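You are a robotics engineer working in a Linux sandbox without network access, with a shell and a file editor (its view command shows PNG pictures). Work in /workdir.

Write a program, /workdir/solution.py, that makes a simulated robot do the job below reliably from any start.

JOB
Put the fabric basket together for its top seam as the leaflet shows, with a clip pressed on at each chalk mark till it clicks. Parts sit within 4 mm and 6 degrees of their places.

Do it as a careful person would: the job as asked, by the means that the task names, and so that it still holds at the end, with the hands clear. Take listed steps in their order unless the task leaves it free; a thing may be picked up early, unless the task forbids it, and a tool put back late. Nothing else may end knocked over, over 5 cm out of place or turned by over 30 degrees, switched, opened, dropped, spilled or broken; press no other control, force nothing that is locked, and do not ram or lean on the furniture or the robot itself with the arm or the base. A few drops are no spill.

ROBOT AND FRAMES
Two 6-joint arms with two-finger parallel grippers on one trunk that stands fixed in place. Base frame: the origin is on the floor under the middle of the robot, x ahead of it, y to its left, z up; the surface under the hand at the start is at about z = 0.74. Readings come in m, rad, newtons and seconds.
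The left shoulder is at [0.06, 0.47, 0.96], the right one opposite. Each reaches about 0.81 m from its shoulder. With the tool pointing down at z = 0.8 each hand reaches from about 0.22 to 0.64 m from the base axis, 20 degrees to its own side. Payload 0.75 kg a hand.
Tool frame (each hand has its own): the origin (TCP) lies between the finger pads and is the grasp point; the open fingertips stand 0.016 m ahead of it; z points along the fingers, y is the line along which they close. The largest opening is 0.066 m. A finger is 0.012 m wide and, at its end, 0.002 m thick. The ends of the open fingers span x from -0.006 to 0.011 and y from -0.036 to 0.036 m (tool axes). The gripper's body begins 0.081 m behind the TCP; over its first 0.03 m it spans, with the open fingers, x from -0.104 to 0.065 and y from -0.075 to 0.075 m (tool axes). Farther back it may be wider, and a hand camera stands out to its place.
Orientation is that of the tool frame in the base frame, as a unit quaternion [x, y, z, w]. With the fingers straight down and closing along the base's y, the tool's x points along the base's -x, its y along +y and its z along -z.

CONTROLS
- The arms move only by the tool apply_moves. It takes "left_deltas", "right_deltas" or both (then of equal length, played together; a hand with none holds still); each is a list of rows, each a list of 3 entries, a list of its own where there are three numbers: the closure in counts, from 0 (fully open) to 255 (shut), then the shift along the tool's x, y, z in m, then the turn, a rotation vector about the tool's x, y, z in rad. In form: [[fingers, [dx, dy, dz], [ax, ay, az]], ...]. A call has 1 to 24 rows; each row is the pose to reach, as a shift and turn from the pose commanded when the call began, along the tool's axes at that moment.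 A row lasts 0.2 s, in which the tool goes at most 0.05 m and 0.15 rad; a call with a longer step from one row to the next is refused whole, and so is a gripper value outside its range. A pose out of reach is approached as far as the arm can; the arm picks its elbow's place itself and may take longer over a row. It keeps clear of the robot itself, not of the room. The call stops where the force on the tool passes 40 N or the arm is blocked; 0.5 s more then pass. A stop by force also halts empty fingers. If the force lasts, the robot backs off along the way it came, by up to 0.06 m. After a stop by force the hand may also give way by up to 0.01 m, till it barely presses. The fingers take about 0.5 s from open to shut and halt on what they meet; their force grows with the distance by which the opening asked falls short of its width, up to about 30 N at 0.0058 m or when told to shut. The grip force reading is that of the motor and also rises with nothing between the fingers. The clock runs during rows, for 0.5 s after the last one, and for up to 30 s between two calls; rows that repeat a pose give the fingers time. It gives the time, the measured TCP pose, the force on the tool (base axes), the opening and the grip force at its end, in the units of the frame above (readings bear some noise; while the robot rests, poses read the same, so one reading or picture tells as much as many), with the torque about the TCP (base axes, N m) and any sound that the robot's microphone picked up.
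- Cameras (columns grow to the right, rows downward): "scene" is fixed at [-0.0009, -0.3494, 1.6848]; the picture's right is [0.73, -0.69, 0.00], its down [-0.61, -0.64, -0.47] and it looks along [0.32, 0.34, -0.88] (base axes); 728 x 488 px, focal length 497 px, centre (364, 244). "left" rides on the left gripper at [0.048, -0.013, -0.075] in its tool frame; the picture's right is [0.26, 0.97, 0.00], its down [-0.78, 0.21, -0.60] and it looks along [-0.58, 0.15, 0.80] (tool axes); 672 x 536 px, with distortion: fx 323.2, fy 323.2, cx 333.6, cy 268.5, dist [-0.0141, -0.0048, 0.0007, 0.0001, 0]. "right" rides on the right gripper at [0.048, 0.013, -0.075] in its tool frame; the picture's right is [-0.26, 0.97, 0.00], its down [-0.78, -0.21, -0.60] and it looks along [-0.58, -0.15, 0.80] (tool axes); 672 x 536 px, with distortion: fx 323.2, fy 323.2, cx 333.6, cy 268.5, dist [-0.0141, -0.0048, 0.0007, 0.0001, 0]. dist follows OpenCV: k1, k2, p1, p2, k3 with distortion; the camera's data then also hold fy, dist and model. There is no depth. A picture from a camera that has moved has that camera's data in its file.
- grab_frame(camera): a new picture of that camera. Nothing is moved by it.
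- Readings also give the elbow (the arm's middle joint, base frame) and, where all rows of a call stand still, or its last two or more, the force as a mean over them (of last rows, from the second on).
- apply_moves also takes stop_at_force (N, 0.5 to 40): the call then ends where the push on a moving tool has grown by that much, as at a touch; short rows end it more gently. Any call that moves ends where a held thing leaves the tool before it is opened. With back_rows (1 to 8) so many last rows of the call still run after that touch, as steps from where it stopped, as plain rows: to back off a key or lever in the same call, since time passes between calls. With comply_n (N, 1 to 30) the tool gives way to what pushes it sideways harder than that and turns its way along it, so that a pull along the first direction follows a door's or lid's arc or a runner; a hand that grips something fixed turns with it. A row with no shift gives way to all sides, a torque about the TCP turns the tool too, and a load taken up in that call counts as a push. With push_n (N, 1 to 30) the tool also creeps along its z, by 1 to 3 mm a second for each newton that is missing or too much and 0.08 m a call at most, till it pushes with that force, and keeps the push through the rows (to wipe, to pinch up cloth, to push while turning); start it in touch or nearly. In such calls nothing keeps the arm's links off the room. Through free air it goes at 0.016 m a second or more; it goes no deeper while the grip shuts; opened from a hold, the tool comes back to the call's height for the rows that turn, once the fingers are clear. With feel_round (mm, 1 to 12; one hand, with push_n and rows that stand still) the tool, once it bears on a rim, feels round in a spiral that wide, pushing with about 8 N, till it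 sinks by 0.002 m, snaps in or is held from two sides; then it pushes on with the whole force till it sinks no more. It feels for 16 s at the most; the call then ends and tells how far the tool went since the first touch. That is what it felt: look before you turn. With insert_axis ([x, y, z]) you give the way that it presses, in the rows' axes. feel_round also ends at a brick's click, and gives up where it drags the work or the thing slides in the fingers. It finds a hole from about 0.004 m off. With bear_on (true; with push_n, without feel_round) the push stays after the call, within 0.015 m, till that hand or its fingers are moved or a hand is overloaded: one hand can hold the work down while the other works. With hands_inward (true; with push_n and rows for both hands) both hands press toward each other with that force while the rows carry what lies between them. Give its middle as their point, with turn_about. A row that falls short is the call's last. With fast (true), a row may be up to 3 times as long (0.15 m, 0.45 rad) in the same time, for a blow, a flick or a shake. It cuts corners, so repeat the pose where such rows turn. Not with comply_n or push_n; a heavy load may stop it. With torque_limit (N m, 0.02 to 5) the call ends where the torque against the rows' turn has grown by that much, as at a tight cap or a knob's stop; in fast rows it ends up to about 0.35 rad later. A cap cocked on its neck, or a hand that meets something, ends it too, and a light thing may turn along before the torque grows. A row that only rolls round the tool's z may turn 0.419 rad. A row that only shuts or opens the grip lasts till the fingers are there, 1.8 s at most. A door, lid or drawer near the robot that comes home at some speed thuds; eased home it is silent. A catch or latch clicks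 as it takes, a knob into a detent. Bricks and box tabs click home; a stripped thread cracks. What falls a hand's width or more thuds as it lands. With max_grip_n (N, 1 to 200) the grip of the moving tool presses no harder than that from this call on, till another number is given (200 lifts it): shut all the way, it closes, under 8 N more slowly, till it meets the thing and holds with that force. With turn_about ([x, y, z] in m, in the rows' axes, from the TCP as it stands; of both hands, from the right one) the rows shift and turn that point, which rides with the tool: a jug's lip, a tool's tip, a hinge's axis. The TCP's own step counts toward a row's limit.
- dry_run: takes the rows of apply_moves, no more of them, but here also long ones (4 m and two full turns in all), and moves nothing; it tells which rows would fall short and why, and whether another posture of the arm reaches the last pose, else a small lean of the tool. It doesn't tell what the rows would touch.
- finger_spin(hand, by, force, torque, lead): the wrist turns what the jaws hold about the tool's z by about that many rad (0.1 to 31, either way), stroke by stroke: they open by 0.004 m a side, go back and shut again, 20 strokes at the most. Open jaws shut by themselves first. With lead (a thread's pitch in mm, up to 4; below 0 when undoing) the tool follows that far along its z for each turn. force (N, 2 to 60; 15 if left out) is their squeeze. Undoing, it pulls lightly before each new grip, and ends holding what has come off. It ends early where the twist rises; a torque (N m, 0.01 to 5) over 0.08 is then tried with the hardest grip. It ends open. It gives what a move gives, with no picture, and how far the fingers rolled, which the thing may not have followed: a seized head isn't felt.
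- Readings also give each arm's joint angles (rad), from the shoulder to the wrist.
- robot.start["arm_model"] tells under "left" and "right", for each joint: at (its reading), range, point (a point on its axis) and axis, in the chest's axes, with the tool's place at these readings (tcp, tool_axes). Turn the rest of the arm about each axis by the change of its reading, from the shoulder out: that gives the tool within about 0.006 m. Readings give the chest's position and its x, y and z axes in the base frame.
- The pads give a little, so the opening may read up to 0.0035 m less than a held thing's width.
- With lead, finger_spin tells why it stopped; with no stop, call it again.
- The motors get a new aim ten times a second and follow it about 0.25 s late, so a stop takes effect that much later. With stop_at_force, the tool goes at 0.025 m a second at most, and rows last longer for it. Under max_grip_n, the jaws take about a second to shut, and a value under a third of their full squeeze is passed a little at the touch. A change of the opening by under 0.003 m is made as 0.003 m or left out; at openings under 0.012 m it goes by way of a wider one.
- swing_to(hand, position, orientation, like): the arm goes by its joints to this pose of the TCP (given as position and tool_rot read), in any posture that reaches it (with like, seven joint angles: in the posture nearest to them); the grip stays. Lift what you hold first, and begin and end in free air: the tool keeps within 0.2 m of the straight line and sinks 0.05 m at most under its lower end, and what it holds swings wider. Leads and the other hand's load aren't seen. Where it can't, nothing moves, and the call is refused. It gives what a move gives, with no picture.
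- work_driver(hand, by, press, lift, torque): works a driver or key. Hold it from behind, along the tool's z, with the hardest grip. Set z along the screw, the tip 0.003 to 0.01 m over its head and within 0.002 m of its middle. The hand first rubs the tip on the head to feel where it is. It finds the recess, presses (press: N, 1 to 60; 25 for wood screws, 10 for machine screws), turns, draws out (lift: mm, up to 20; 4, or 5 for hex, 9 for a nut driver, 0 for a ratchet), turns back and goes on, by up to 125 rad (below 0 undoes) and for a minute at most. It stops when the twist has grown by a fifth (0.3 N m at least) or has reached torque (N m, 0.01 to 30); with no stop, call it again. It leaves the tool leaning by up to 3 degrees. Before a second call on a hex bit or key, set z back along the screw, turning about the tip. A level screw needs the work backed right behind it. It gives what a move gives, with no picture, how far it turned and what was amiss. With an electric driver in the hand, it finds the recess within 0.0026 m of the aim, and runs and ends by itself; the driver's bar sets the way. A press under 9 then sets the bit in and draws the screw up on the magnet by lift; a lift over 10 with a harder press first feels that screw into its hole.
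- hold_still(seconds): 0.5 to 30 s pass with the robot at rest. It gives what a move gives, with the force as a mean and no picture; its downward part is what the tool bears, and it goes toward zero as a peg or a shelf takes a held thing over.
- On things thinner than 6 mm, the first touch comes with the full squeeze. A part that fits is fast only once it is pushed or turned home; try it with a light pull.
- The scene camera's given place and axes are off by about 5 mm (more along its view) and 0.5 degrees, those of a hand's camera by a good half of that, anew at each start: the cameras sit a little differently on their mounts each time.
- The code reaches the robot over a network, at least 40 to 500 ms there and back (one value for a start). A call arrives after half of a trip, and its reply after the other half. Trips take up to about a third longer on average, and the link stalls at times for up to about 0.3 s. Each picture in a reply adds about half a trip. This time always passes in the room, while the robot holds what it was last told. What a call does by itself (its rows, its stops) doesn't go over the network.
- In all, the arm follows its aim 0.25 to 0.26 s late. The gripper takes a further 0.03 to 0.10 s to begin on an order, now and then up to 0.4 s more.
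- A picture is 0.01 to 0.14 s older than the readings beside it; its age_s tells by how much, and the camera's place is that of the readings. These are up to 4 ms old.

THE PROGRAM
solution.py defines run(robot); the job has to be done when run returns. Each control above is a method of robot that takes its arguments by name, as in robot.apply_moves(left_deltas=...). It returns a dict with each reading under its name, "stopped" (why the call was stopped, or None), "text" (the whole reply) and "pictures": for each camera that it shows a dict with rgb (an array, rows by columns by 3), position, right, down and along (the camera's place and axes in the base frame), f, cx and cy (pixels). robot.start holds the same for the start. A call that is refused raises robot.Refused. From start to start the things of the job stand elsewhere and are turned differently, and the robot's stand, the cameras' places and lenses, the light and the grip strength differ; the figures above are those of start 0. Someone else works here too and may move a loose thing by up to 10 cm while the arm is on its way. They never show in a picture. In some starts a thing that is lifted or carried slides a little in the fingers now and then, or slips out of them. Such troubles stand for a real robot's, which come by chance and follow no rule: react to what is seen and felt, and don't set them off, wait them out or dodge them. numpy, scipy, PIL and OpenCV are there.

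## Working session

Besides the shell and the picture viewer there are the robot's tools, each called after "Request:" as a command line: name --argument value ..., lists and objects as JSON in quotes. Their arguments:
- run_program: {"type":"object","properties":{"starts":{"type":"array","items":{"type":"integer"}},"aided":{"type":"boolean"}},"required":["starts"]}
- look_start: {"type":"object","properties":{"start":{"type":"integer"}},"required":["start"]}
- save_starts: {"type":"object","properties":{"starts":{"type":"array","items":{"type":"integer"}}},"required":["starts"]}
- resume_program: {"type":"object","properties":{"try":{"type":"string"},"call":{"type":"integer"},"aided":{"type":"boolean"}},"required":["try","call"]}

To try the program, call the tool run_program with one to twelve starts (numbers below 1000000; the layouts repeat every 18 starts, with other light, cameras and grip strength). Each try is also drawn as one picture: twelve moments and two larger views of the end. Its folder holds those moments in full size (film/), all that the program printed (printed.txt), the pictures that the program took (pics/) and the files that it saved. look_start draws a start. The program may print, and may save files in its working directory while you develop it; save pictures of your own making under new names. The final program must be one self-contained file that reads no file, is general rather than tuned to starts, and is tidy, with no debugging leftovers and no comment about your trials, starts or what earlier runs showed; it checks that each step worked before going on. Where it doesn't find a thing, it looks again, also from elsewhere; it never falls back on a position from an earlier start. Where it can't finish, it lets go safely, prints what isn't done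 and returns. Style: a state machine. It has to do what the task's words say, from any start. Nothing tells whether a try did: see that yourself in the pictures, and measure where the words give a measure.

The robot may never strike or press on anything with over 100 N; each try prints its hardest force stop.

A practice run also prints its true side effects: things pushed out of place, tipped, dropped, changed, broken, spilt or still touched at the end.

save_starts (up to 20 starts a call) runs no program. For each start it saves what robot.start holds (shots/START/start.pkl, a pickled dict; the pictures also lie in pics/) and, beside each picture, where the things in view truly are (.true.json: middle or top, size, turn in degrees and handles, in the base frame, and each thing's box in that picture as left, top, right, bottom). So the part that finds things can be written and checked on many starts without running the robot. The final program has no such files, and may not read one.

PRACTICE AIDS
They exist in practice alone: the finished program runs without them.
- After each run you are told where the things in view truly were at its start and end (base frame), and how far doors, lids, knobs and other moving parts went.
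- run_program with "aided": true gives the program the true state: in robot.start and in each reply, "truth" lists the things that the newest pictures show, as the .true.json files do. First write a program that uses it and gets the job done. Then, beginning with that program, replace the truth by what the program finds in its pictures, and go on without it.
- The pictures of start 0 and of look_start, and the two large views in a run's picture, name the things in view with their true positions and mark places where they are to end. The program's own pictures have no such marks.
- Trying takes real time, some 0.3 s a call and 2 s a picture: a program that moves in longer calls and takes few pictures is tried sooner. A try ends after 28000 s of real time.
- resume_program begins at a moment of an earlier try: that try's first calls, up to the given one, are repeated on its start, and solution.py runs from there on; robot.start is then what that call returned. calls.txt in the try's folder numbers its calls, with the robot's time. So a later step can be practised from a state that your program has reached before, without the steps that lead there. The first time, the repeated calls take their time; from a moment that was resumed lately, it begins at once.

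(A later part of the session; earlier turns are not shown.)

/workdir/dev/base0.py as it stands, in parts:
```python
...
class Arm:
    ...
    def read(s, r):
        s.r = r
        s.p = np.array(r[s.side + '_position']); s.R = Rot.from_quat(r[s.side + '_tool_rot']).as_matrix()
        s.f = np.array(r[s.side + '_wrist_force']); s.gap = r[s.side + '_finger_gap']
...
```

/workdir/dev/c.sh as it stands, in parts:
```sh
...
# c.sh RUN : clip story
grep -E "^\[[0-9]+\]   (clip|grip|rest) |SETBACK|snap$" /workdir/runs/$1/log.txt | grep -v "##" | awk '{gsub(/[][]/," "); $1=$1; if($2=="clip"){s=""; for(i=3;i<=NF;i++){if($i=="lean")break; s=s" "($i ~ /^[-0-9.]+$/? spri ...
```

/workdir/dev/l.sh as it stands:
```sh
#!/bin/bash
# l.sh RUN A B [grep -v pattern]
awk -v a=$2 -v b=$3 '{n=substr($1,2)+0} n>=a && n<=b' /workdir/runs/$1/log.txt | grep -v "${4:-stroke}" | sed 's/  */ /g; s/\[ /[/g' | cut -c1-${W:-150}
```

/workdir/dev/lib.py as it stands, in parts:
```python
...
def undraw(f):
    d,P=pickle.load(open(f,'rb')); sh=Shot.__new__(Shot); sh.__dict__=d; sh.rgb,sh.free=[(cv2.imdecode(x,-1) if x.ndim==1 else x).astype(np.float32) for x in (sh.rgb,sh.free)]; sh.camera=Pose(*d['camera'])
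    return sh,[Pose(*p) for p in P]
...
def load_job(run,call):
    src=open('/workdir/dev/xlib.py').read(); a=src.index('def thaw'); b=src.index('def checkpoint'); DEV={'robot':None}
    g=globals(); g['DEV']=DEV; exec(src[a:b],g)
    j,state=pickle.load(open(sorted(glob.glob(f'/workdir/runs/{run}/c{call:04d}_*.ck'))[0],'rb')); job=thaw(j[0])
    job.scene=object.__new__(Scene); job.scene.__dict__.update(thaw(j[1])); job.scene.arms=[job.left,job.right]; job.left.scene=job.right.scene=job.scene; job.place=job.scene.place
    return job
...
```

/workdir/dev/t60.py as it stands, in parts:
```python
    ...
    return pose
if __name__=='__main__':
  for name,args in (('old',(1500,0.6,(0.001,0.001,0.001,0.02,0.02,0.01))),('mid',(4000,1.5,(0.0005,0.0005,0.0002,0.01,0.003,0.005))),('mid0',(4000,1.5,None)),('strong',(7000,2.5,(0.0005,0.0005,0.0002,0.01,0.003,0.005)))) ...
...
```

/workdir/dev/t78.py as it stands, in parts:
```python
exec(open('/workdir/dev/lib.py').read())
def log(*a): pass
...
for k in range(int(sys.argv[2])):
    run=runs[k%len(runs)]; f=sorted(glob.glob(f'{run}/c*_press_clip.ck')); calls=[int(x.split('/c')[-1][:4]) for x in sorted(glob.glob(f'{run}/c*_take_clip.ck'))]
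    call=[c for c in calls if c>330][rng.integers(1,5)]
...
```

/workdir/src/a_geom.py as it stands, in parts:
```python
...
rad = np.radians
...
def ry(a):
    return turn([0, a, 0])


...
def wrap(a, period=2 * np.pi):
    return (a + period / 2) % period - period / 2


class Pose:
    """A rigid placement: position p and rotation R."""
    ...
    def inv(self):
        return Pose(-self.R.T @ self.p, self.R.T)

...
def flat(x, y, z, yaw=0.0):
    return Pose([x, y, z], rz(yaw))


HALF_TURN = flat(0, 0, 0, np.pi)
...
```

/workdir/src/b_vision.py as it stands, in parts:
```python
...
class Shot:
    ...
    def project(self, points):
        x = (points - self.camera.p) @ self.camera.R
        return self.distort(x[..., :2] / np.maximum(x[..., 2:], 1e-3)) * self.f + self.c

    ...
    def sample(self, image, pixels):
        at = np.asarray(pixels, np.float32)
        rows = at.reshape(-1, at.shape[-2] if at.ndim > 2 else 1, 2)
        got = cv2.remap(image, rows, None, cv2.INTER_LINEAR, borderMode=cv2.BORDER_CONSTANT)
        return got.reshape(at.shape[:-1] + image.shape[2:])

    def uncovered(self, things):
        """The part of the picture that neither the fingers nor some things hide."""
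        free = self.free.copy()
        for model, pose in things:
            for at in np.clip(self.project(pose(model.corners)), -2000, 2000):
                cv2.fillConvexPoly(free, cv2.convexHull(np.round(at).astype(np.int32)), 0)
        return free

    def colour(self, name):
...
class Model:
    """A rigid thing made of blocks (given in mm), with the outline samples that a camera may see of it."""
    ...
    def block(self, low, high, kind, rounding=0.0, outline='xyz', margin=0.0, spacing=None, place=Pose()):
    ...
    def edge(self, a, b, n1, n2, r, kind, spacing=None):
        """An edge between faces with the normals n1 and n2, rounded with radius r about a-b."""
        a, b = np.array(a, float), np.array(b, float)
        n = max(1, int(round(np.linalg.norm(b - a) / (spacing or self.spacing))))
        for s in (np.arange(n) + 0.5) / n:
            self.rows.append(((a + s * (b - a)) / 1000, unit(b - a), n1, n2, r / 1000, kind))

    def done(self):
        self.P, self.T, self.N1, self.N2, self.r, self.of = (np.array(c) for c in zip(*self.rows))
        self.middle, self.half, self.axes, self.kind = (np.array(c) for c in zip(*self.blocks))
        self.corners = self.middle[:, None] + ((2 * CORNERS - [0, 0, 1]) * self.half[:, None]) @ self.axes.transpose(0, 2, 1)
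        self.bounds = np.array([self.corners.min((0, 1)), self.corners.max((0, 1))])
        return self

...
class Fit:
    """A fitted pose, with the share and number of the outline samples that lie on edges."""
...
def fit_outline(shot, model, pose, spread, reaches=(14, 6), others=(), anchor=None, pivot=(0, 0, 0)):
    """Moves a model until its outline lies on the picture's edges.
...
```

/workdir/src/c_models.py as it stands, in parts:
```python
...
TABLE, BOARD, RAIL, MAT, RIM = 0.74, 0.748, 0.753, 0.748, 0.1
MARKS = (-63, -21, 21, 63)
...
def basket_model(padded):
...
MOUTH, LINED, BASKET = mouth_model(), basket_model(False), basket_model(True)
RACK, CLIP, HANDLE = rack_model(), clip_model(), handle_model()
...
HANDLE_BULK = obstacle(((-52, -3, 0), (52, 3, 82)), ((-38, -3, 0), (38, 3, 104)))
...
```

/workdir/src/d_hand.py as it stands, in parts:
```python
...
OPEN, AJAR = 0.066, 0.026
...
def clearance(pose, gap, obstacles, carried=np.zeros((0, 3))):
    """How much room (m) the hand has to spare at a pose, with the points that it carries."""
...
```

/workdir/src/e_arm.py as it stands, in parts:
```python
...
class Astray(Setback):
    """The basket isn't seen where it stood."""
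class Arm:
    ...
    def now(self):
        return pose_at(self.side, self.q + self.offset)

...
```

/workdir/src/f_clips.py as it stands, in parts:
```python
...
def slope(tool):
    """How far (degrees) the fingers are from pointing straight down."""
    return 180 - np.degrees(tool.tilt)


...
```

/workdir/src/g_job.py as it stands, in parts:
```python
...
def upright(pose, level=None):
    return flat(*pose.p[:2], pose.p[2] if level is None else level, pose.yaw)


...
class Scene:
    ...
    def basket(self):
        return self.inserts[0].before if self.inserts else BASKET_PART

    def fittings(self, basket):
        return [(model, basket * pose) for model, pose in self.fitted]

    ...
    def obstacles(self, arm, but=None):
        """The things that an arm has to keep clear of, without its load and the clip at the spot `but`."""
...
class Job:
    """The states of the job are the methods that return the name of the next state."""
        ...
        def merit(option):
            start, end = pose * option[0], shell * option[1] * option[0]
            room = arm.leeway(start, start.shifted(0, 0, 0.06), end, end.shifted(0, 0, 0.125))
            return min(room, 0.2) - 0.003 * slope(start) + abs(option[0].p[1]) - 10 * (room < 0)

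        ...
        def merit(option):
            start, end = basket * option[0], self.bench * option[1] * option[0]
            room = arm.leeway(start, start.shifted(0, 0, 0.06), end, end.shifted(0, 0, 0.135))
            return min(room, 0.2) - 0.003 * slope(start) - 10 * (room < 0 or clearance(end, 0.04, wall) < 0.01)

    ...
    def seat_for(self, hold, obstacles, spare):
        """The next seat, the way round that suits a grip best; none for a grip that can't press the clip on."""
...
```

View /workdir/v/a.png

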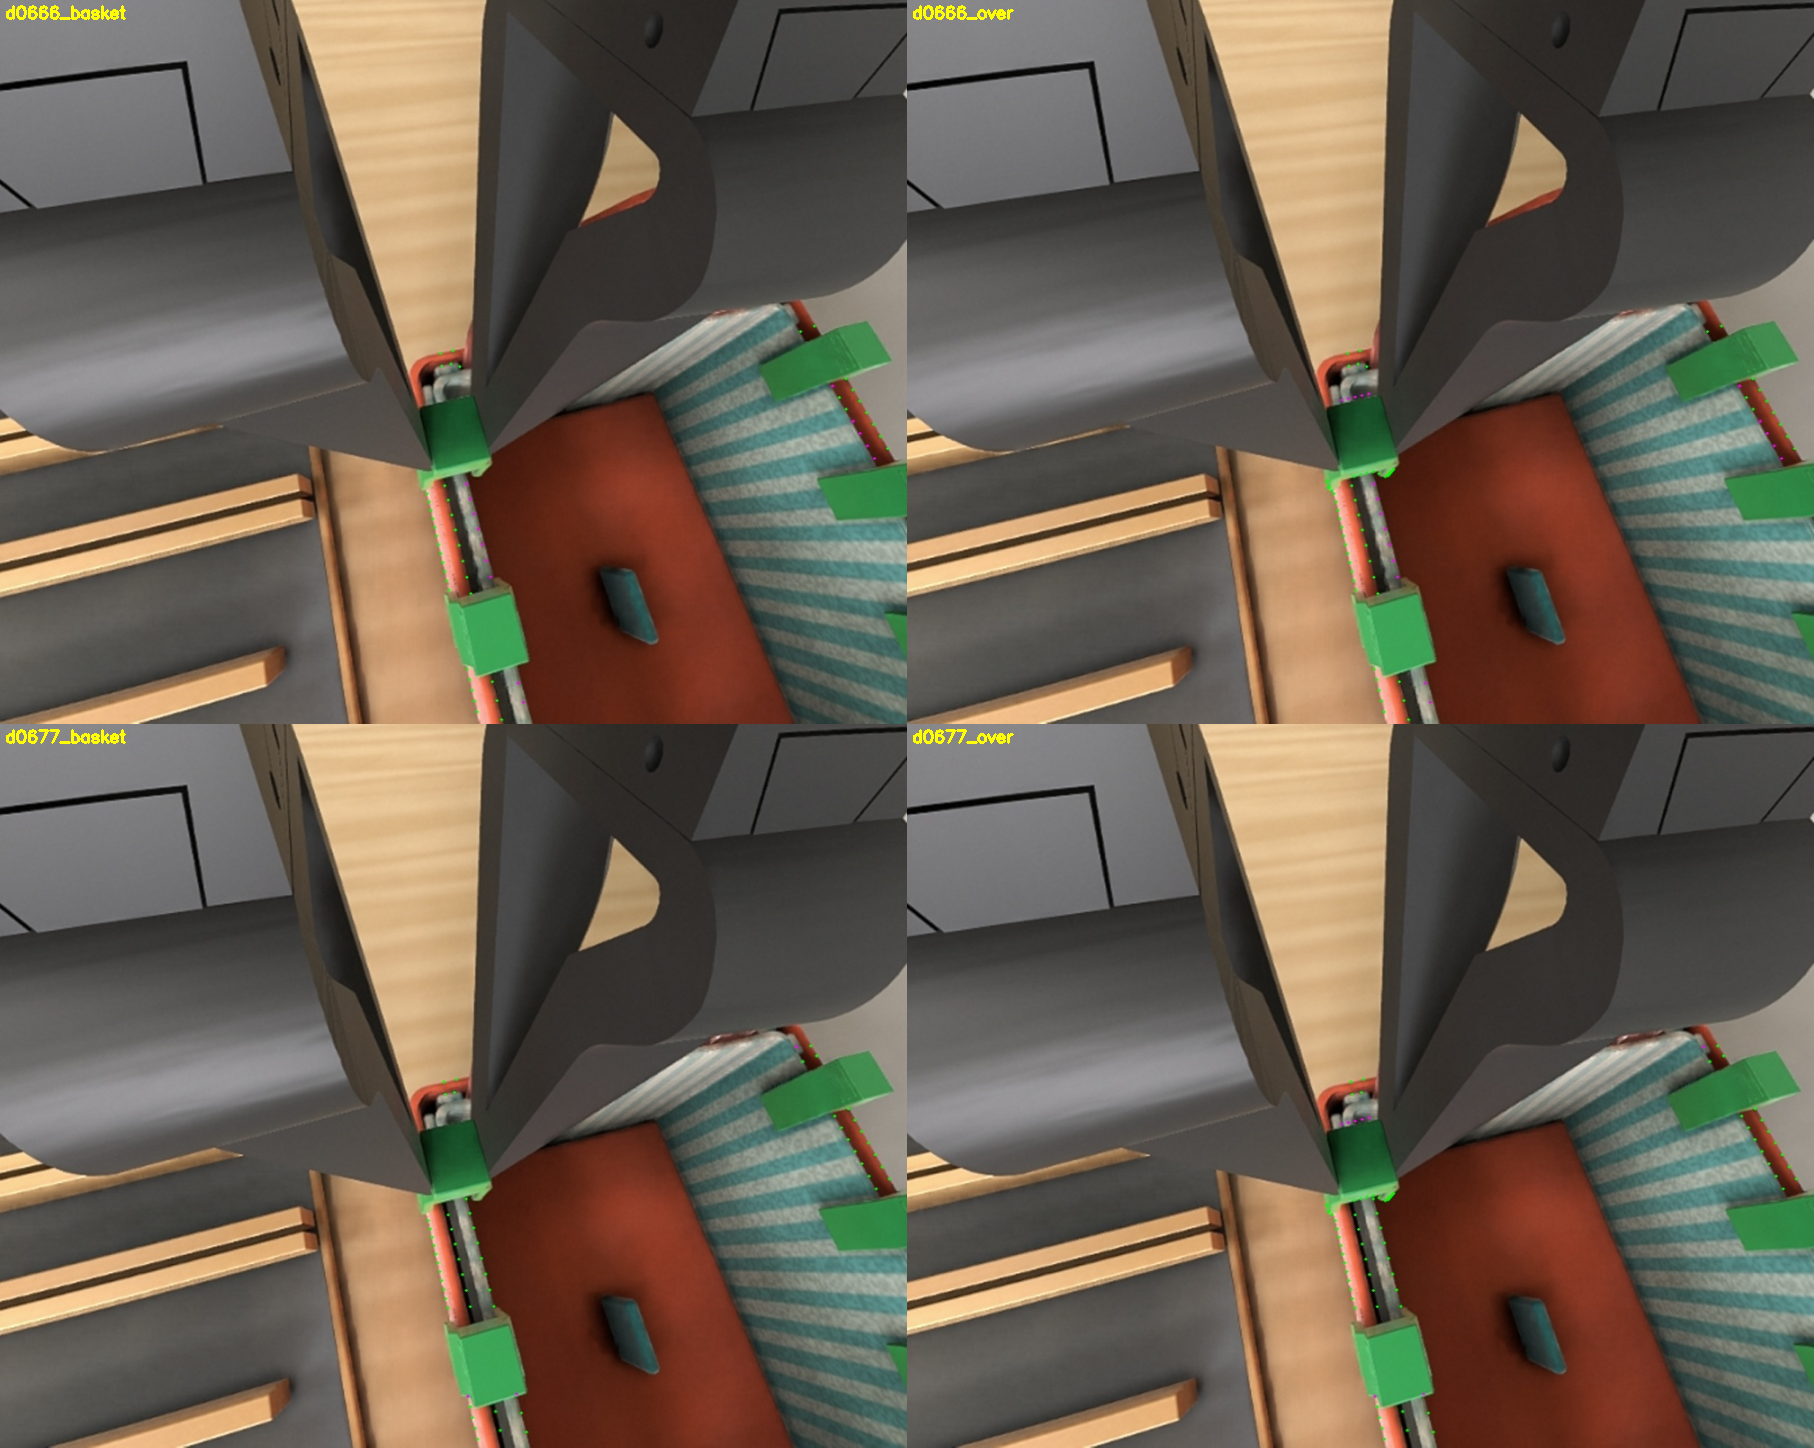

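```bash
cd /workdir; cat > dev/t80.py <<'E'
exec(open('/workdir/dev/lib.py').read())
def log(*a): pass
rows=[]
for run in sorted(glob.glob('runs/04[12]_*')):
    L=open(run+'/log.txt').read().splitlines()
    for f in sorted(glob.glob(run+'/c*_press_clip.ck')):
        call=int(f.split('/c')[-1][:4]); job=load_job(run[5:],call); arm=job.right; sc=job.scene
        if not arm.held: continue
        ob=sc.obstacles(arm); seat=job.seat_for(arm.held.inv(),ob,-0.006)
        if not seat: continue
        tool=job.place['shell']*seat*arm.held.inv()
        after=[l for l in L if call<int(l[1:l.index(']')])<call+22 and ' down ' in l]
        hs=[(m,p) for m,p in ob if m is HANDLE_BULK]
        rows.append((clearance(tool,AJAR,ob)*1000,clearance(tool,0.011,hs)*1000,run[5:],call,8-len(sc.seats),round(slope(tool)),' '.join(after[0].split()) if after else ''))
for r in sorted(rows)[:22]: print(f'{r[0]:.1f} {r[1]:.1f}',*r[2:])
print(len(rows))
print([ (round(r[0],1),round(r[1],1),r[2:]) for r in rows if r[6] and float(r[6].split('[')[2].split(']')[0].split()[2])>4])
E
python3 dev/t80.py
```

```text
-5.9 -5.2 041_start73 399 0 5 [411] down [1.62 0.44 2.4 ] [-1.4 -0.4 7.5]
-4.3 -4.3 042_start96 673 7 15 [679] down [2.11 0.93 9.11] [ 1.3 0.3 15. ]
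-4.1 -4.1 042_start96 657 7 15 [668] down [1.52 1.61 8.68] [ 0.7 1.3 14.2]
-1.0 -1.0 041_start75 436 4 0 [445] down [-0.68 0.51 0.59] [ 0.2 -0.7 3.6]
1.3 1.3 041_start73 671 7 5 [679] down [ 0.71 -0. 1.57] [1.1 0.1 7. ]
1.4 1.4 042_start99 449 4 5 [456] down [0.45 0.01 1.88] [ 1.5 -0.4 6.6]
1.6 1.6 041_start68 583 7 5 [589] down [0.72 0.18 1.36] [ 0. -0.3 8.5]
1.6 1.6 042_start93 449 4 5 [457] down [1.29 0.52 1.75] [0.3 0.2 6. ]
1.7 1.7 042_start97 452 4 5 [460] down [ 1.29 -0.23 5.21] [-2.6 -2. 13.6]
1.8 1.8 042_start92 486 3 5 [503] down [-0.03 0.06 2.71] [ 3. -1.4 5.7]
1.9 1.9 041_start75 409 3 5 [416] down [0.14 0.44 1.13] [ 0.4 -0.3 4.4]
1.9 1.9 041_start76 460 4 5 [468] down [ 0.58 -0.23 2.2 ] [1.2 0.7 7.3]
2.0 2.0 041_start55 584 4 5 [589] down [-0.73 -1.14 -0.83] [ 0.3 -0.6 3. ]
2.0 2.0 042_start111 619 7 5 [625] down [0.26 0.2 2.19] [ 0.6 -0.8 6.6]
2.0 2.0 041_start55 568 4 5 [589] down [-0.73 -1.14 -0.83] [ 0.3 -0.6 3. ]
2.0 2.0 041_start75 338 0 5 [345] down [ 0.69 -0.08 1.71] [0.5 0.3 7.8]
2.1 2.1 041_start68 371 0 5 [378] down [0.52 0.81 2.01] [-1.7 1.5 8.7]
2.2 2.2 042_start100 431 4 5 [439] down [0.35 0.17 2. ] [-0.4 -0.1 10.4]
2.2 2.2 042_start92 359 0 5 [372] down [0.9 0.39 1.32] [-0.6 -0.6 7.5]
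2.2 2.2 041_start72 456 4 5 [463] down [0.16 0.12 0.92] [ 0.6 -0.5 7. ]
2.3 2.3 042_start103 630 4 5 [636] down [-0.47 0.29 3.61] [-2.3 -0.6 7.6]
2.3 2.3 042_start103 592 3 5 [613] down [-0.11 -0.24 1. ] [ 1.8 -0.2 5.7]
186
[(np.float64(9.6), 24.0, ('042_start103', 518, 2, 0, '[526] down [ 1.76 -0.11 4.24] [-2. 0.5 9.1]')), (np.float64(2.4), np.float64(2.4), ('042_start107', 374, 0, 5, '[381] down [ 0.96 -0.16 5.21] [ 0.3 0.8 14.8]')), (np.float64(-4.1), np.float64(-4.1), ('042_start96', 657, 7, 15, '[668] down [1.52 1.61 8.68] [ 0.7 1.3 14.2]')), (np.float64(-4.3), np.float64(-4.3), ('042_start96', 673, 7, 15, '[679] down [2.11 0.93 9.11] [ 1.3 0.3 15. ]')), (np.float64(1.7), np.float64(1.7), ('042_start97', 452, 4, 5, '[460] down [ 1.29 -0.23 5.21] [-2.6 -2. 13.6]'))]
```

```bash
cd /workdir; python3 - <<'E'
import glob,re
import numpy as np
R=[]
for f in sorted(glob.glob('runs/04[012]_*/log.txt')+glob.glob('runs/03[6-9]_*/log.txt')):
    L=open(f).read().splitlines(); st=''
    for i,l in enumerate(L):
        if 'STATE' in l: st=l.split()[2]
        if ' down ' in l and st=='press_clip':
            m=re.findall(r'\[([-\d\.\se]+)\]',l); p=np.array(m[1].split(),float); F=np.array(m[2].split(),float)
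            nxt=L[i+1:i+7]; k=0; ok=False
            for x in nxt:
                if 'STATE' in x: break
                if ' press ' in x: k+=1; ok|='snap' in x
            R.append((p[2],F[2],ok,k,f[5:-8],l[:6]))
for r in sorted(R)[::-1][:16]: print(r)
print(len(R),[r for r in R if not r[2] or r[3]>1])
E
```

```text
(np.float64(9.11), np.float64(15.0), False, 3, '042_start96', '[679] ')
(np.float64(8.68), np.float64(14.2), False, 3, '042_start96', '[668] ')
(np.float64(5.21), np.float64(14.8), True, 1, '042_start107', '[381] ')
(np.float64(5.21), np.float64(13.6), True, 1, '042_start97', '[460] ')
(np.float64(4.24), np.float64(9.1), True, 1, '042_start103', '[526] ')
(np.float64(4.09), np.float64(13.4), True, 1, '038_start60', '[591] ')
(np.float64(3.97), np.float64(8.8), True, 1, '042_start103', '[696] ')
(np.float64(3.95), np.float64(14.6), True, 1, '042_start107', '[584] ')
(np.float64(3.94), np.float64(13.0), True, 1, '038_start60', '[685] ')
(np.float64(3.85), np.float64(10.2), True, 1, '042_start107', '[407] ')
(np.float64(3.82), np.float64(10.8), True, 1, '038_start60', '[761] ')
(np.float64(3.79), np.float64(9.5), True, 1, '042_start103', '[724] ')
(np.float64(3.7), np.float64(13.8), True, 1, '042_start96', '[546] ')
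(np.float64(3.61), np.float64(7.6), True, 1, '042_start103', '[636] ')
(np.float64(3.37), np.float64(14.9), True, 1, '042_start105', '[474] ')
(np.float64(3.27), np.float64(12.6), True, 1, '042_start101', '[452] ')
243 [(np.float64(0.15), np.float64(3.2), True, 2, '038_start54', '[400] '), (np.float64(1.58), np.float64(7.8), False, 3, '041_start55', '[516] '), (np.float64(1.15), np.float64(3.3), False, 3, '041_start55', '[527] '), (np.float64(1.15), np.float64(5.4), False, 3, '041_start73', '[647] '), (np.float64(8.68), np.float64(14.2), False, 3, '042_start96', '[668] '), (np.float64(9.11), np.float64(15.0), False, 3, '042_start96', '[679] '), (np.float64(-0.61), np.float64(3.1), True, 2, '042_start97', '[359] ')]
```

```bash
cd /workdir; W=170 dev/l.sh 041_start55 490 560 'stroke\|basket 0\|match' | cut -c1-120; echo;  W=170 dev/l.sh 041_start73 628 666 'stroke\|basket 0\|match' | cut -c1-120
```

```text
[490] clip upright [348.29 -181.4 753. ] yaw 93.0 lean [0. 0.] 0.91 [0.03 5.56 0. ]
[490] grip [4.38 0. 41.18] rot [-0. -175. -0.] 5 5
[494] pinpoint 0.83 [-0.05 -0.06 -0.21]
[494] before [348.79 -178.4 753. ] yaw 93.0 lean [0. 0.] 0.84
[496] grasp [4.38 0. 41.18] rot [-0. -175. -0.] [-0.96 0.07 -1.4 ] rot [-0.39 -0.29 0.06] 0.0111
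[497] STATE press_clip t=1092
[499] in hand 0.87 52 [-1.01 0.3 -0.68] rot [0.27 -0. -0.02] tilt 1 true 1 [8. -3. -0.]
[499] miss [-4.46 0.98 42.03] rot [0.24 0.69 0.12]
[502] in hand 0.87 51 [-0.99 0.24 -0.69] rot [0.23 -0. -0. ] tilt 0 true 0 [8. -3. -0.]
[502] miss [2.61 -0.14 23.31] rot [0.04 -0.06 0.51]
[506] in hand 0.88 50 [-1.05 0.3 -0.69] rot [0.25 -0. -0. ] tilt 1 true 1 [8. -2. -0.]
[506] miss [-1.76 0.48 21.91] rot [0.27 -0.3 -0.29]
[510] in hand 0.87 51 [-1. 0.22 -0.69] rot [0.24 -0. 0.01] tilt 0 true 0 [8. -3. 0.]
[510] miss [-1.88 -0.87 23.27] rot [0.19 0.2 -1.07]
[514] in hand 0.87 51 [-1.14 0.31 0.05] rot [0.27 -0. 0.01] tilt 0 true 0 [9. -3. -1.]
[514] miss [-1.08 0.73 23.77] rot [-0.24 -0.42 0.6 ]
[515] sink [-1.01 0.47 -0.34] [-3.27 4.76 -1.93] [-2.2 -0.3 1.5]
[516] down [0.95 -0.26 1.58] [-0.9 0.2 7.8]
[517] press 14 [1.45 -0.36 0.96] [3.1 -0.8 20.5] 
[518] press 21 [1.45 -0.36 0.76] [0.7 -0.3 24.6] 
[519] press 27 [1.34 -0.17 -0.23] [0. 0.1 27.1] 
[520] SETBACK in press_clip: the clip has not clicked
[520] STATE recover t=1140
[521] STATE press_clip t=1141
[523] in hand 0.88 43 [-0.75 -0.06 -0.05] rot [0.07 -0.01 0.01] tilt 0 true 0 [8. -3. -0.]
[523] miss [5.02 -1.79 40.69] rot [-0.43 -0.63 -0.83]
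[525] in hand 0.88 49 [-0.79 0.06 -0.04] rot [0.16 -0.01 -0.01] tilt 1 true 0 [8. -3. 0.]
[525] miss [0.66 -0.25 23.63] rot [0.13 0.54 1.64]
[526] sink [-0.36 -0.11 0.58] [1.04 -0.62 7.99] [0.4 0.1 2.6]
[527] down [0.37 0.4 1.15] [-0.2 -0.6 3.3]
[528] press 14 [0.46 0.46 0.23] [0. -0.5 17.2] 
[529] press 21 [0.75 0.46 -0.28] [2.8 0.6 26.2] 
[530] press 27 [0.95 0.75 -0.28] [-2.9 -0.1 25.6] 
[531] SETBACK in press_clip: the clip has not clicked
[531] STATE recover t=1158
[532] STATE press_clip t=1159
[532] STATE rest_clip t=1159
[532] rest [347.04 -23.64 739.62] yaw -90.0 lean [0. 0.] 5
[536] down [-0.64 0.06 -0.48] [0.6 0. 1.6]
[538] STATE take_clip t=1175
[543] clip upright [347.67 -24.38 740. ] yaw 96.0 lean [0. 0.] 0.85 [-0.37 -1.24 0. ]
[543] grip [-4.38 0. 41.18] rot [179.83 -0. 7.85] 5 5
[548] pinpoint 0.90 [-0.12 -1.03 -3.91]
[548] before [346.06 -24.39 736.2 ] yaw 96.0 lean [0. 0.] 0.85
[550] grasp [-4.38 0. 41.18] rot [179.83 -0. 7.85] [-1.01 0.59 0.22] rot [-0.06 -0.28 0.08] 0.0111
[551] STATE press_clip t=1208
[553] in hand 0.88 39 [-0.25 0.11 0.79] rot [-0.08 -0.01 -0.02] tilt 0 true 0 [8. -2. 2.]
[553] miss [-0.22 2.59 42.66] rot [0.16 -0.43 -0.66]
[555] in hand 0.87 44 [-0.27 0.03 0.8 ] rot [-0.07 -0.01 -0.03] tilt 0 true 0 [8. -3. 1.]
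[555] miss [5.13 0.06 23.26] rot [0.04 0.01 0.57]
[557] in hand 0.86 42 [-0.6 0.16 -0.04] rot [-0.08 -0.01 -0.01] tilt 0 true 0 [7. -2. 3.]
[557] miss [-6.07 0.71 23.83] rot [0.03 0.13 -0.78]
[559] in hand 0.86 47 [-0.27 -0.05 0.8 ] rot [-0.17 -0.01 -0.02] tilt 0 true 1 [7. -3. 2.]
[559] miss [7.41 0.09 23.77] rot [0.16 0.4 1.07]

[629] clip upright [296.7 -469.56 740. ] yaw 70.5 lean [0. 0.] 0.87 [-0.6 1.75 0. ]
[629] grip [-1.59 0. 41.7 ] rot [-179.83 0. 7.85] 5 5
[634] pinpoint 0.93 [0.29 -0.03 -0.16]
[634] before [296.2 -470.56 740. ] yaw 70.5 lean [0. 0.] 0.89
[636] grasp [-1.59 0. 41.7 ] rot [-179.83 0. 7.85] [0.55 0.07 0.23] rot [-0.15 0.03 0.35] 0.0108
[637] STATE press_clip t=1339
[639] in hand 0.83 59 [-0.48 0.01 0.08] rot [-0.08 -0.01 -0.01] tilt 0 true 0 [-36. -0. -45.]
[639] miss [-0.42 -0.32 47.73] rot [-1.07 0.07 0.15]
[641] in hand 0.80 62 [-0.5 0.13 0.07] rot [-0. -0.01 -0.02] tilt 0 true 0 [-35. 1. -20.]
[641] miss [2.76 -0.15 22.16] rot [0.05 0.17 2.21]
[645] in hand 0.80 60 [-0.5 0.1 0.07] rot [-0.09 -0.01 -0. ] tilt 0 true 0 [-38. 2. -20.]
[645] miss [0.44 0.34 22.37] rot [-0.07 0.06 0.09]
[646] sink [-0.42 1.3 0.5 ] [2.75 -3.11 3.08] [1.7 -0.1 1.7]
[647] down [-0.39 1.13 1.15] [3.3 0.7 5.4]
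[648] press 14 [0.1 1.21 0.33] [0.3 0.3 17.3] 
[649] press 21 [-0. 1.1 0.03] [-2.6 -0.2 22.6] 
[650] press 27 [-0.3 1.1 -0.27] [5.3 0.4 29.8] 
[651] SETBACK in press_clip: the clip has not clicked
[651] STATE recover t=1365
[652] STATE press_clip t=1367
[652] STATE rest_clip t=1367
[652] rest [296.29 -471.31 739.64] yaw -30.0 lean [0. 0.] 5
[657] down [0.08 0.55 0.76] [1. 0.5 5.8]
[659] STATE take_clip t=1384
[664] clip upright [297.07 -470.17 740. ] yaw 159.0 lean [0. 0.] 0.87 [-0.22 -1.36 0. ]
[664] grip [1.59 -0. 41.7 ] rot [0. 175. -0.] 5 5
```

```bash
cd /workdir; W=170 dev/l.sh 041_start55 497 592 'stroke\|match\|in hand\|press \|STATE' | cut -c1-120 | grep "basket\|miss\|SETB\|snap"; echo;  W=170 dev/l.sh 041_start73 637 690 'stroke\|match\|in hand\|press \|STATE' | cut -c1-120| grep "basket\|miss\|SETB\|snap"; python3 dev/mont.py -c 3 -s 0.6 runs/041_start55/d0514_basket.jpg runs/041_start55/d0525_basket.jpg runs/041_start55/d0555_basket.jpg runs/041_start55/d0557_basket.jpg runs/041_start73/d0641_basket.jpg runs/041_start73/d0645_basket.jpg
```

```text
[499] basket 0.61 67 [3.6 -2.2 -0.37] rot [0.14 -0.27 -0.15]
[499] miss [-4.46 0.98 42.03] rot [0.24 0.69 0.12]
[502] basket 0.64 74 [-2.4 -0.28 -0.68] rot [0.21 -0.33 -0.43]
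[502] miss [2.61 -0.14 23.31] rot [0.04 -0.06 0.51]
[506] basket 0.66 71 [2.04 -0.52 -0.19] rot [0.2 -0.19 0.09]
[506] miss [-1.76 0.48 21.91] rot [0.27 -0.3 -0.29]
[510] basket 0.68 51 [3.99 1.59 0.31] rot [-0.08 -0.37 1.16]
[510] miss [-1.88 -0.87 23.27] rot [0.19 0.2 -1.07]
[514] basket 0.70 85 [-1.41 -0.55 -0.44] rot [0.08 0.13 -0.74]
[514] miss [-1.08 0.73 23.77] rot [-0.24 -0.42 0.6 ]
[520] SETBACK in press_clip: the clip has not clicked
[523] basket 0.65 68 [-3.51 0.93 -0.52] rot [0.17 0.57 0.8 ]
[523] miss [5.02 -1.79 40.69] rot [-0.43 -0.63 -0.83]
[525] basket 0.67 85 [-1.65 -1.91 -0.52] rot [0.06 -0.02 -1.53]
[525] miss [0.66 -0.25 23.63] rot [0.13 0.54 1.64]
[531] SETBACK in press_clip: the clip has not clicked
[553] basket 0.67 93 [0.17 1.05 -0.2 ] rot [0.08 -0.11 0.39]
[553] miss [-0.22 2.59 42.66] rot [0.16 -0.43 -0.66]
[555] basket 0.53 43 [4.32 -0.76 0.31] rot [0.09 0.1 -0.49]
[555] miss [5.13 0.06 23.26] rot [0.04 0.01 0.57]
[557] basket 0.69 66 [-4.56 0.94 -0.06] rot [-0.04 -0.13 0.8 ]
[557] miss [-6.07 0.71 23.83] rot [0.03 0.13 -0.78]
[559] basket 0.54 33 [5.84 -1.03 -0.51] rot [0.1 0.02 -1.07]
[559] miss [7.41 0.09 23.77] rot [0.16 0.4 1.07]
[563] basket 0.58 60 [-5.91 0.83 -0.06] rot [-0.02 -0.02 0.99]
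[563] miss [-7.67 0.57 21.69] rot [0.04 0.24 -1.05]
[565] SETBACK in press_clip: the clip does not come over its mark
[570] basket 0.55 78 [-1.18 -1.26 0.39] rot [-0.08 -0.11 -0.08]
[570] miss [-0.98 -1.4 41.42] rot [0.17 0.05 0.2 ]
[573] basket 0.57 32 [5.66 -1.2 -0.28] rot [0.09 0.12 -0.71]
[573] miss [7.05 -0.93 24.37] rot [0.17 0.26 0.83]
[577] basket 0.74 81 [-5.91 1.92 0.17] rot [0.02 0. 1.01]
[577] miss [-8.46 1.67 22.74] rot [-0.24 0.02 -0.97]
[580] basket 0.53 42 [5.26 -1.92 0.18] rot [0.01 -0.03 -0.93]
[580] miss [6.55 -1.79 24.34] rot [-0.04 -0.23 1.1 ]
[582] basket 0.68 66 [-5.08 1.31 -0.05] rot [-0.02 -0.03 0.93]
[582] miss [-6.75 0.75 23.27] rot [0.02 -0.22 -0.84]
[583] SETBACK in press_clip: the clip does not come over its mark

[639] basket 0.84 81 [1.01 -1.67 -1.72] rot [-0.72 -0.03 -0.2 ]
[639] miss [-0.42 -0.32 47.73] rot [-1.07 0.07 0.15]
[641] basket 0.64 43 [0.21 2.51 -0.94] rot [-0.4 0.04 -2.29]
[641] miss [2.76 -0.15 22.16] rot [0.05 0.17 2.21]
[645] basket 0.70 45 [-0.04 -0.16 -1.03] rot [-0.37 0.06 -0.03]
[645] miss [0.44 0.34 22.37] rot [-0.07 0.06 0.09]
[651] SETBACK in press_clip: the clip has not clicked
[674] basket 0.68 77 [-1.42 0.12 0.71] rot [0.06 -0.17 2.2 ]
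[674] miss [5.42 -2.72 42.04] rot [-0.13 0.17 -2.24]
[677] basket 0.63 42 [0.02 -0.32 0.64] rot [-0. -0.11 0. ]
[677] miss [-0.06 0.31 23.69] rot [-0.01 -0.25 -0.05]
[680] ## None snap
[686] TRUE basket shell [0.508, -0.467, 0.79] 0.0 0 [0.74, 0.84]
```

View /workdir/v/a.png

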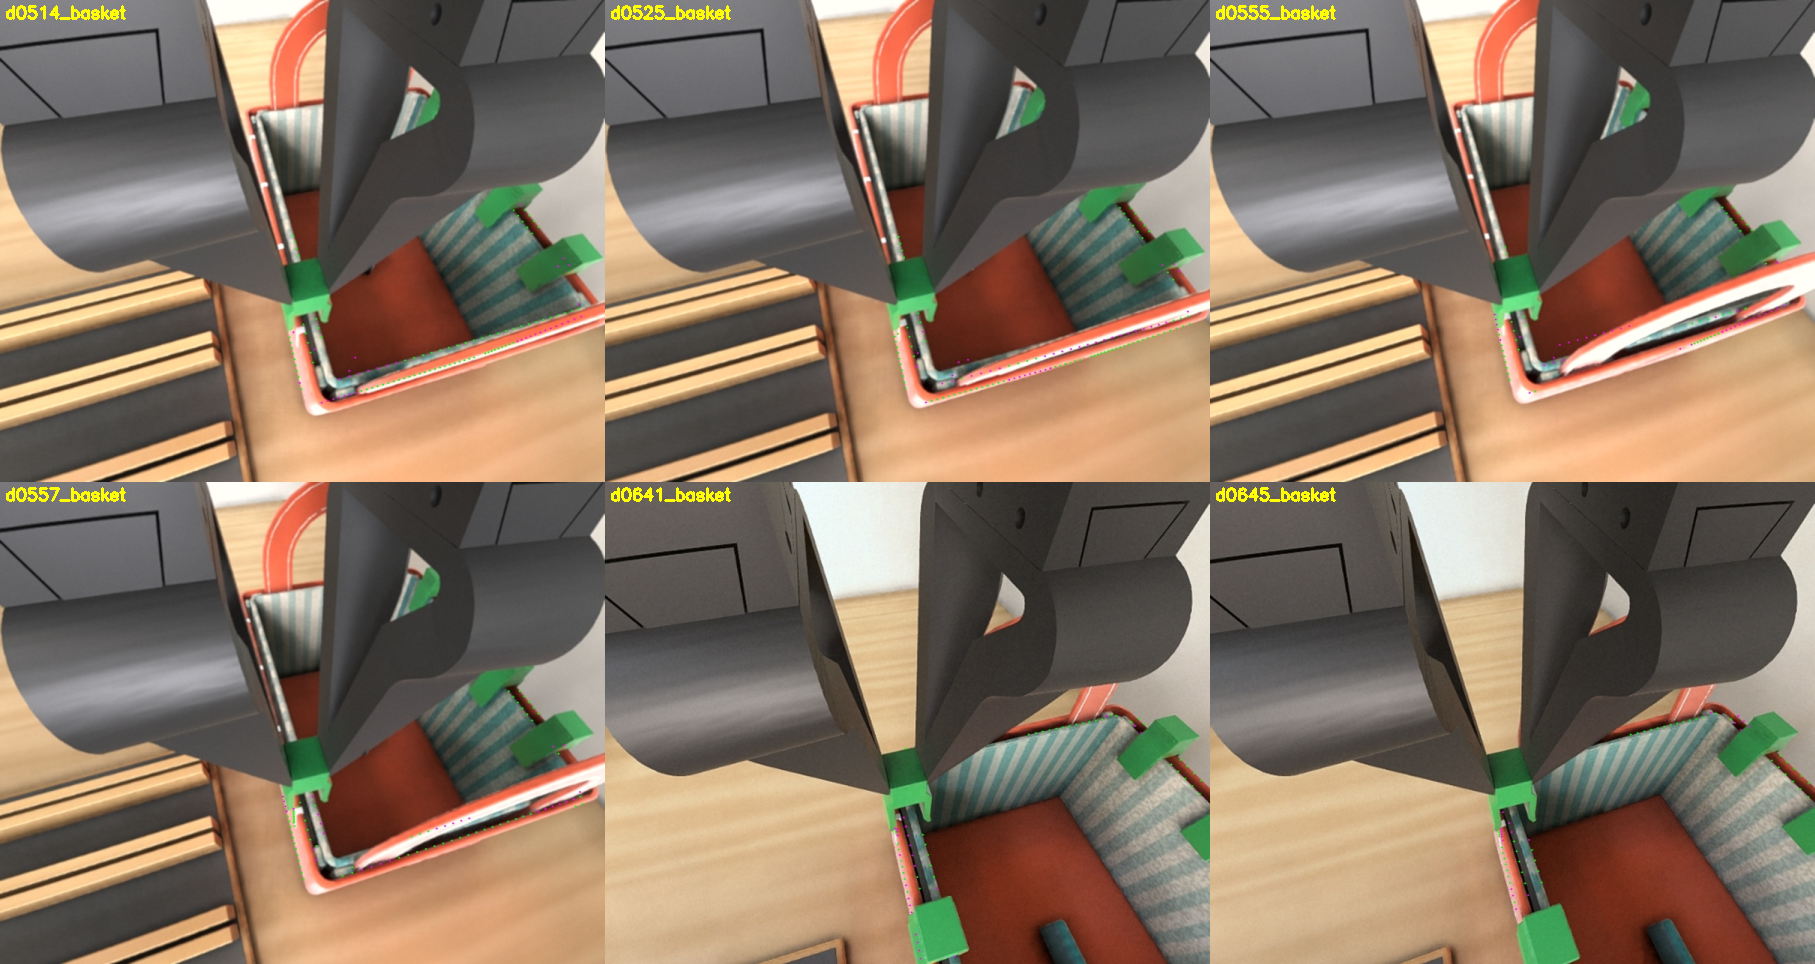

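```bash
cd /workdir; sed -n '/^def load_job/,/^def /p' dev/lib.py | head -30; cat > dev/t81.py <<'E'
exec(open('/workdir/dev/lib.py').read())
import re
def log(*a): pass
def draw(*a): pass
def nums(l): return [np.array(x.replace(',',' ').split(),float) for x in re.findall(r'\[([-\d\.\se,]+)\]',l)]
def cases(run):
    L=open(run+'/log.txt').read().splitlines()
    T=[l for l in L if 'TRUE basket shell' in l][-1]; c=nums(T)[1]; yaw=float(T.split(']')[2].split()[0])
    true=flat(c[0],c[1],TABLE,rad(wrap(yaw,180))); out=[]; ck=None
    for l in L:
        call=int(l[1:l.index(']')])
        if 'STATE press_clip' in l: ck=call
        if 'in hand' in l and 'true' in l:
            off=nums(l)[-1]/1000
            f=f'{run}/d{call:04d}_over.pkl'
            if os.path.exists(f): out.append((ck,call,f,off if np.abs(off).max()<0.03 and abs(off[2])<0.012 else None))
    return true,out
def evaluate(run,fn):
    true,cs=cases(run); rows=[]; last=None; est=None
    for ck,call,f,off in cs:
        if ck!=last:
            job=load_job(run[5:],ck); last=ck
            if est is not None: job.place['shell']=est
        shot,(clip,old)=undraw(f); arm=job.right
        arm.held=arm.now.inv()*clip
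        try: fit=fn(job,shot,arm)
        except Astray: fit=Fit(job.place['shell'])
        est=job.place['shell']
        if off is None: continue
        seat=job.scene.seats[0].p; tp=true if abs(wrap(true.yaw-est.yaw))<1.5 else true*HALF_TURN
        t=tp.inv()(clip.p+off)-seat
        rows.append((call,8-len(job.scene.seats),t[2],*((est.inv()(clip.p)-seat-t)[:2]*1000),*((old.inv()(clip.p)-seat-t)[:2]*1000),fit.share,fit.count,np.degrees(wrap(est.yaw-old.yaw))))
    return np.array(rows)
def report(fn,runs):
    allr=[]
    for run in runs:
        r=evaluate(run,fn)
        if not len(r): continue
        r=r[r[:,2]<0.03]; allr.append(r)
        print(run[5:],len(r),'new x',np.round(np.sort(np.abs(r[:,3]))[-3:],1),'y',np.round(np.sort(np.abs(r[:,4]))[-3:],1),'| old x',np.round(np.sort(np.abs(r[:,5]))[-3:],1),'y',np.round(np.sort(np.abs(r[:,6]))[-3:],1),'share',np.round(np.min(r[:,7]),2),flush=True)
    r=np.vstack(allr); print('rms',np.sqrt((r[:,3:7]**2).mean(0)),'>2.5',(np.abs(r[:,3:7])>2.5).sum(0),len(r))
RUNS=sorted(glob.glob('runs/04[12]_*'))
if __name__=='__main__' and len(sys.argv)==1: report(Job.basket_in,RUNS)
E
time python3 dev/t81.py
```

```text
def load_job(run,call):
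    src=open('/workdir/dev/xlib.py').read(); a=src.index('def thaw'); b=src.index('def checkpoint'); DEV={'robot':None}
    g=globals(); g['DEV']=DEV; exec(src[a:b],g)
    j,state=pickle.load(open(sorted(glob.glob(f'/workdir/runs/{run}/c{call:04d}_*.ck'))[0],'rb')); job=thaw(j[0])
    job.scene=object.__new__(Scene); job.scene.__dict__.update(thaw(j[1])); job.scene.arms=[job.left,job.right]; job.left.scene=job.right.scene=job.scene; job.place=job.scene.place
    return job
def pv(T): return f"{T.p*1000} rot {np.degrees(turn_of(T.R))}"
041_start55 21 new x [6.2 6.6 6.9] y [1.5 1.5 2.6] | old x [6.3 6.6 6.9] y [1.5 1.5 2.6] share 0.47
041_start57 14 new x [2.1 2.6 3.5] y [1.  1.2 1.3] | old x [2.2 2.6 3.5] y [1.  1.2 1.2] share 0.62
041_start59 8 new x [2.2 3.6 3.6] y [1.4 1.8 1.9] | old x [1.9 3.6 3.6] y [1.4 1.7 1.9] share 0.53
041_start66 11 new x [2.2 4.1 4.6] y [1.1 1.2 1.2] | old x [1.5 1.5 2.2] y [1.1 1.1 1.2] share 0.51
041_start68 7 new x [1.2 1.4 2. ] y [1.  1.4 1.8] | old x [1.2 1.4 2.1] y [1.  1.4 1.8] share 0.78
041_start70 11 new x [1.8 1.8 2.6] y [0.9 1.1 1.4] | old x [1.9 1.9 2.6] y [0.9 1.1 1.5] share 0.62
041_start72 8 new x [1.8 2.  2.1] y [1.1 1.2 1.4] | old x [1.8 2.  2. ] y [1.1 1.2 1.4] share 0.69
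041_start73 10 new x [2.9 4.1 4.4] y [1.3 1.3 1.4] | old x [2.9 4.1 4.4] y [1.3 1.4 1.6] share 0.56
041_start75 6 new x [0.7 0.8 1.3] y [1.1 1.4 1.4] | old x [0.8 0.8 1.4] y [1.1 1.4 1.4] share 0.73
041_start76 7 new x [1.9 2.  2.1] y [0.9 1.  1.3] | old x [1.9 2.  2.1] y [0.9 1.  1.3] share 0.55
042_start100 10 new x [2.5 2.5 3.1] y [0.6 0.9 2.1] | old x [2.5 2.5 3.1] y [0.8 0.9 2.1] share 0.63
042_start101 7 new x [1.3 1.8 2.4] y [0.7 1.  1.7] | old x [1.2 1.7 2.4] y [0.7 1.  1.6] share 0.71
042_start103 18 new x [1.8 2.  2.4] y [1.7 1.8 2.2] | old x [1.8 2.1 2.4] y [1.7 1.8 2.2] share 0.68
042_start105 7 new x [0.6 1.4 1.7] y [1.  1.5 1.7] | old x [1.2 1.4 1.8] y [1.  1.5 1.7] share 0.79
042_start107 7 new x [2.3 2.3 3.4] y [0.9 1.  1. ] | old x [2.3 2.3 2.8] y [0.9 1.  1. ] share 0.74
042_start111 8 new x [2.5 2.7 3. ] y [2.3 2.3 2.4] | old x [1.7 2.5 2.7] y [2.3 2.4 2.5] share 0.67
042_start92 13 new x [1.4 1.6 2.6] y [0.7 0.7 1.2] | old x [1.5 1.6 2.6] y [0.7 0.7 1.3] share 0.75
042_start93 8 new x [1.4 1.4 1.8] y [1.6 1.7 2. ] | old x [1.4 1.4 1.8] y [1.6 1.7 2. ] share 0.71
042_start96 12 new x [2.4 3.5 4.7] y [3.8 4.5 6.1] | old x [2.5 3.5 4.7] y [3.8 4.5 6.1] share 0.62
042_start97 7 new x [0.8 1.1 2.7] y [0.9 0.9 1. ] | old x [0.8 1.1 2.7] y [0.9 0.9 1. ] share 0.56
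042_start98 7 new x [1.2 1.5 2. ] y [0.7 1.1 1.2] | old x [1.2 1.6 2. ] y [0.8 1.2 1.2] share 0.68
042_start99 7 new x [1.6 2.1 2.9] y [0.8 0.9 1.3] | old x [1.7 2.  3.1] y [0.8 1.  1.1] share 0.58
rms [1.89 1.17 1.87 1.17] >2.5 [33  5 30  6] 214
real	3m23.088s
user	2m6.013s
sys	0m2.018s
```

```bash
cd /workdir; cat > dev/t82.py <<'E'
import sys
mode=sys.argv[1]
exec(open('/workdir/dev/t81.py').read())
def marked(sp):
    m=basket_model(True); 
    for x,s in product(MARKS,(-1,1)):
        for t in (-1,1): m.edge((x+t*1.35,s*67.2,100.4),(x+t*1.35,s*69.8,100.4),(0,0,1),(t,0,0),0,'chalk',sp); m.edge((x+t*1.35,s*67.2,100.4),(x+t*1.35,s*69.8,100.4),(t,0,0),(0,0,-1),0,'chalk',sp) if 0 else None
    return m.done()
VEIL=Model(); 
for s in (-1,1): VEIL.block((s*31,-2,39),(s*53,2,52),'strap',outline='z')
for a in rad(np.arange(-85,90,10)): VEIL.block((-4.7,-2-3*np.cos(a),31),(4.7,2+3*np.cos(a),53),'strap',outline='',place=Pose([0,0,52],ry(a)))
VEIL=VEIL.done()
def marks_fit(shot,basket,others):
    shifts=np.arange(-0.008,0.0081,0.00025)
    marks=np.array([(x,y,100) for x in MARKS for y in (-68.5,68.5)])/1000
    P=marks[:,None,None]+(shifts[:,None]+np.array([-0.003,-0.0005,0.0005,0.003]))[None,:,:,None]*[1,0,0]
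    at=shot.project(basket(P)); pale=shot.sample(shot.colour('cool'),at); seen=(shot.sample(shot.uncovered(others),at)>0.99).all(2)
    score=(np.clip(pale[...,1:3].min(2)-pale[...,[0,3]].max(2),0,1)*seen)
    w=(0.1/np.linalg.norm(basket(marks)-shot.camera.p,axis=1))**2
    total=w@score*np.exp(-0.5*(shifts/0.006)**2)
    top=total>0.6*total.max(); top&=np.abs(shifts-shifts[total.argmax()])<0.002
    return (shifts[top].mean() if total.max()>0.12 else 0.0),total.max()
def fn(self,shot,arm):
    before=upright(self.place['shell'],TABLE)
    others=self.scene.fittings(before)+[(arm.load,arm.now*arm.held)]
    if 'v' in mode: others+=[(VEIL,p) for m,p in others if m is HANDLE]
    pen=1.0 if 'p' in mode else 2.0
    fits=[fit_outline(shot,BASKET,before,(far,far,0.002,0.008,0.008,(3 if 'y' in mode else 5)*far),reaches,others) for far,reaches in ((0.0015,(4,)),(0.004,(10,5)),(0.01,(26,12,5)))]
    fit=max(fits,key=lambda f:f.merit(pen)-(4*fits.index(f) if 'b' in mode else 0))
    if fit.share<0.4 or fit.count<15: raise Astray('')
    self.place['shell']=fit.pose
    if 'm' in mode:
        dx,sc=marks_fit(shot,fit.pose,others); self.place['shell']=fit.pose*Pose([dx,0,0]); fit.count=sc
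    return fit
if __name__=='__main__' and len(sys.argv)==2:
    report(fn,[r for r in RUNS if r.split('start')[1] in ('55','57','59','66','73','100','107','111','96','99','103')])
E
(python3 dev/t82.py vpyb > /tmp/a.txt 2>&1 & python3 dev/t82.py m > /tmp/b.txt 2>&1; wait); cat /tmp/a.txt /tmp/b.txt
```

```text
041_start55 21 new x [6.5 7.  7.4] y [1.3 1.5 2.6] | old x [6.3 6.6 6.9] y [1.5 1.5 2.6] share 0.55
041_start57 14 new x [1.5 1.9 2.1] y [1.  1.2 1.3] | old x [2.2 2.6 3.5] y [1.  1.2 1.2] share 0.68
041_start59 8 new x [2.3 3.6 3.6] y [1.4 1.9 2.1] | old x [1.9 3.6 3.6] y [1.4 1.7 1.9] share 0.51
041_start66 11 new x [1.5 2.1 7.5] y [0.9 1.1 1.1] | old x [1.5 1.5 2.2] y [1.1 1.1 1.2] share 0.56
041_start73 10 new x [3.4 4.1 4.4] y [1.3 1.3 1.4] | old x [2.9 4.1 4.4] y [1.3 1.4 1.6] share 0.6
042_start100 10 new x [2.4 2.5 2.9] y [0.7 0.9 2.1] | old x [2.5 2.5 3.1] y [0.8 0.9 2.1] share 0.63
042_start103 18 new x [2.1 2.3 2.5] y [1.2 2.2 2.8] | old x [1.8 2.1 2.4] y [1.7 1.8 2.2] share 0.66
042_start107 7 new x [2.3 2.3 3.3] y [0.9 1.  1. ] | old x [2.3 2.3 2.8] y [0.9 1.  1. ] share 0.76
042_start111 8 new x [1.6 2.7 3. ] y [2.3 2.3 2.4] | old x [1.7 2.5 2.7] y [2.3 2.4 2.5] share 0.71
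042_start96 12 new x [2.5 3.4 4.4] y [4.2 4.5 6.1] | old x [2.5 3.5 4.7] y [3.8 4.5 6.1] share 0.63
042_start99 7 new x [1.3 1.9 3.3] y [0.9 1.1 1.4] | old x [1.7 2.  3.1] y [0.8 1.  1.1] share 0.5
rms [2.28 1.35 2.22 1.33] >2.5 [25  6 27  6] 126
041_start55 21 new x [6.5 6.6 6.9] y [1.4 1.5 2.6] | old x [6.3 6.6 6.9] y [1.5 1.5 2.6] share 0.47
041_start57 14 new x [3.1 3.4 3.9] y [1.  1.2 1.3] | old x [2.2 2.6 3.5] y [1.  1.2 1.2] share 0.62
041_start59 8 new x [2.3 4.1 4.2] y [1.4 1.9 1.9] | old x [1.9 3.6 3.6] y [1.4 1.7 1.9] share 0.51
041_start66 11 new x [1.4 1.5 2.2] y [1.1 1.2 1.2] | old x [1.5 1.5 2.2] y [1.1 1.1 1.2] share 0.5
041_start73 10 new x [3.  3.8 4.2] y [1.3 1.3 1.4] | old x [2.9 4.1 4.4] y [1.3 1.4 1.6] share 0.55
042_start100 10 new x [2.2 2.4 2.5] y [0.9 1.  2. ] | old x [2.5 2.5 3.1] y [0.8 0.9 2.1] share 0.61
042_start103 18 new x [1.7 2.1 2.5] y [1.7 1.8 2.2] | old x [1.8 2.1 2.4] y [1.7 1.8 2.2] share 0.68
042_start107 7 new x [2.3 2.5 2.7] y [0.9 1.  1. ] | old x [2.3 2.3 2.8] y [0.9 1.  1. ] share 0.74
042_start111 8 new x [2.3 3.1 3.7] y [2.3 2.4 2.4] | old x [1.7 2.5 2.7] y [2.3 2.4 2.5] share 0.68
042_start96 12 new x [2.1 3.5 4.7] y [3.8 4.5 6.1] | old x [2.5 3.5 4.7] y [3.8 4.5 6.1] share 0.62
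042_start99 7 new x [1.6 1.6 3.2] y [0.8 1.  1.4] | old x [1.7 2.  3.1] y [0.8 1.  1.1] share 0.51
rms [2.21 1.33 2.22 1.33] >2.5 [25  5 27  6] 126
```

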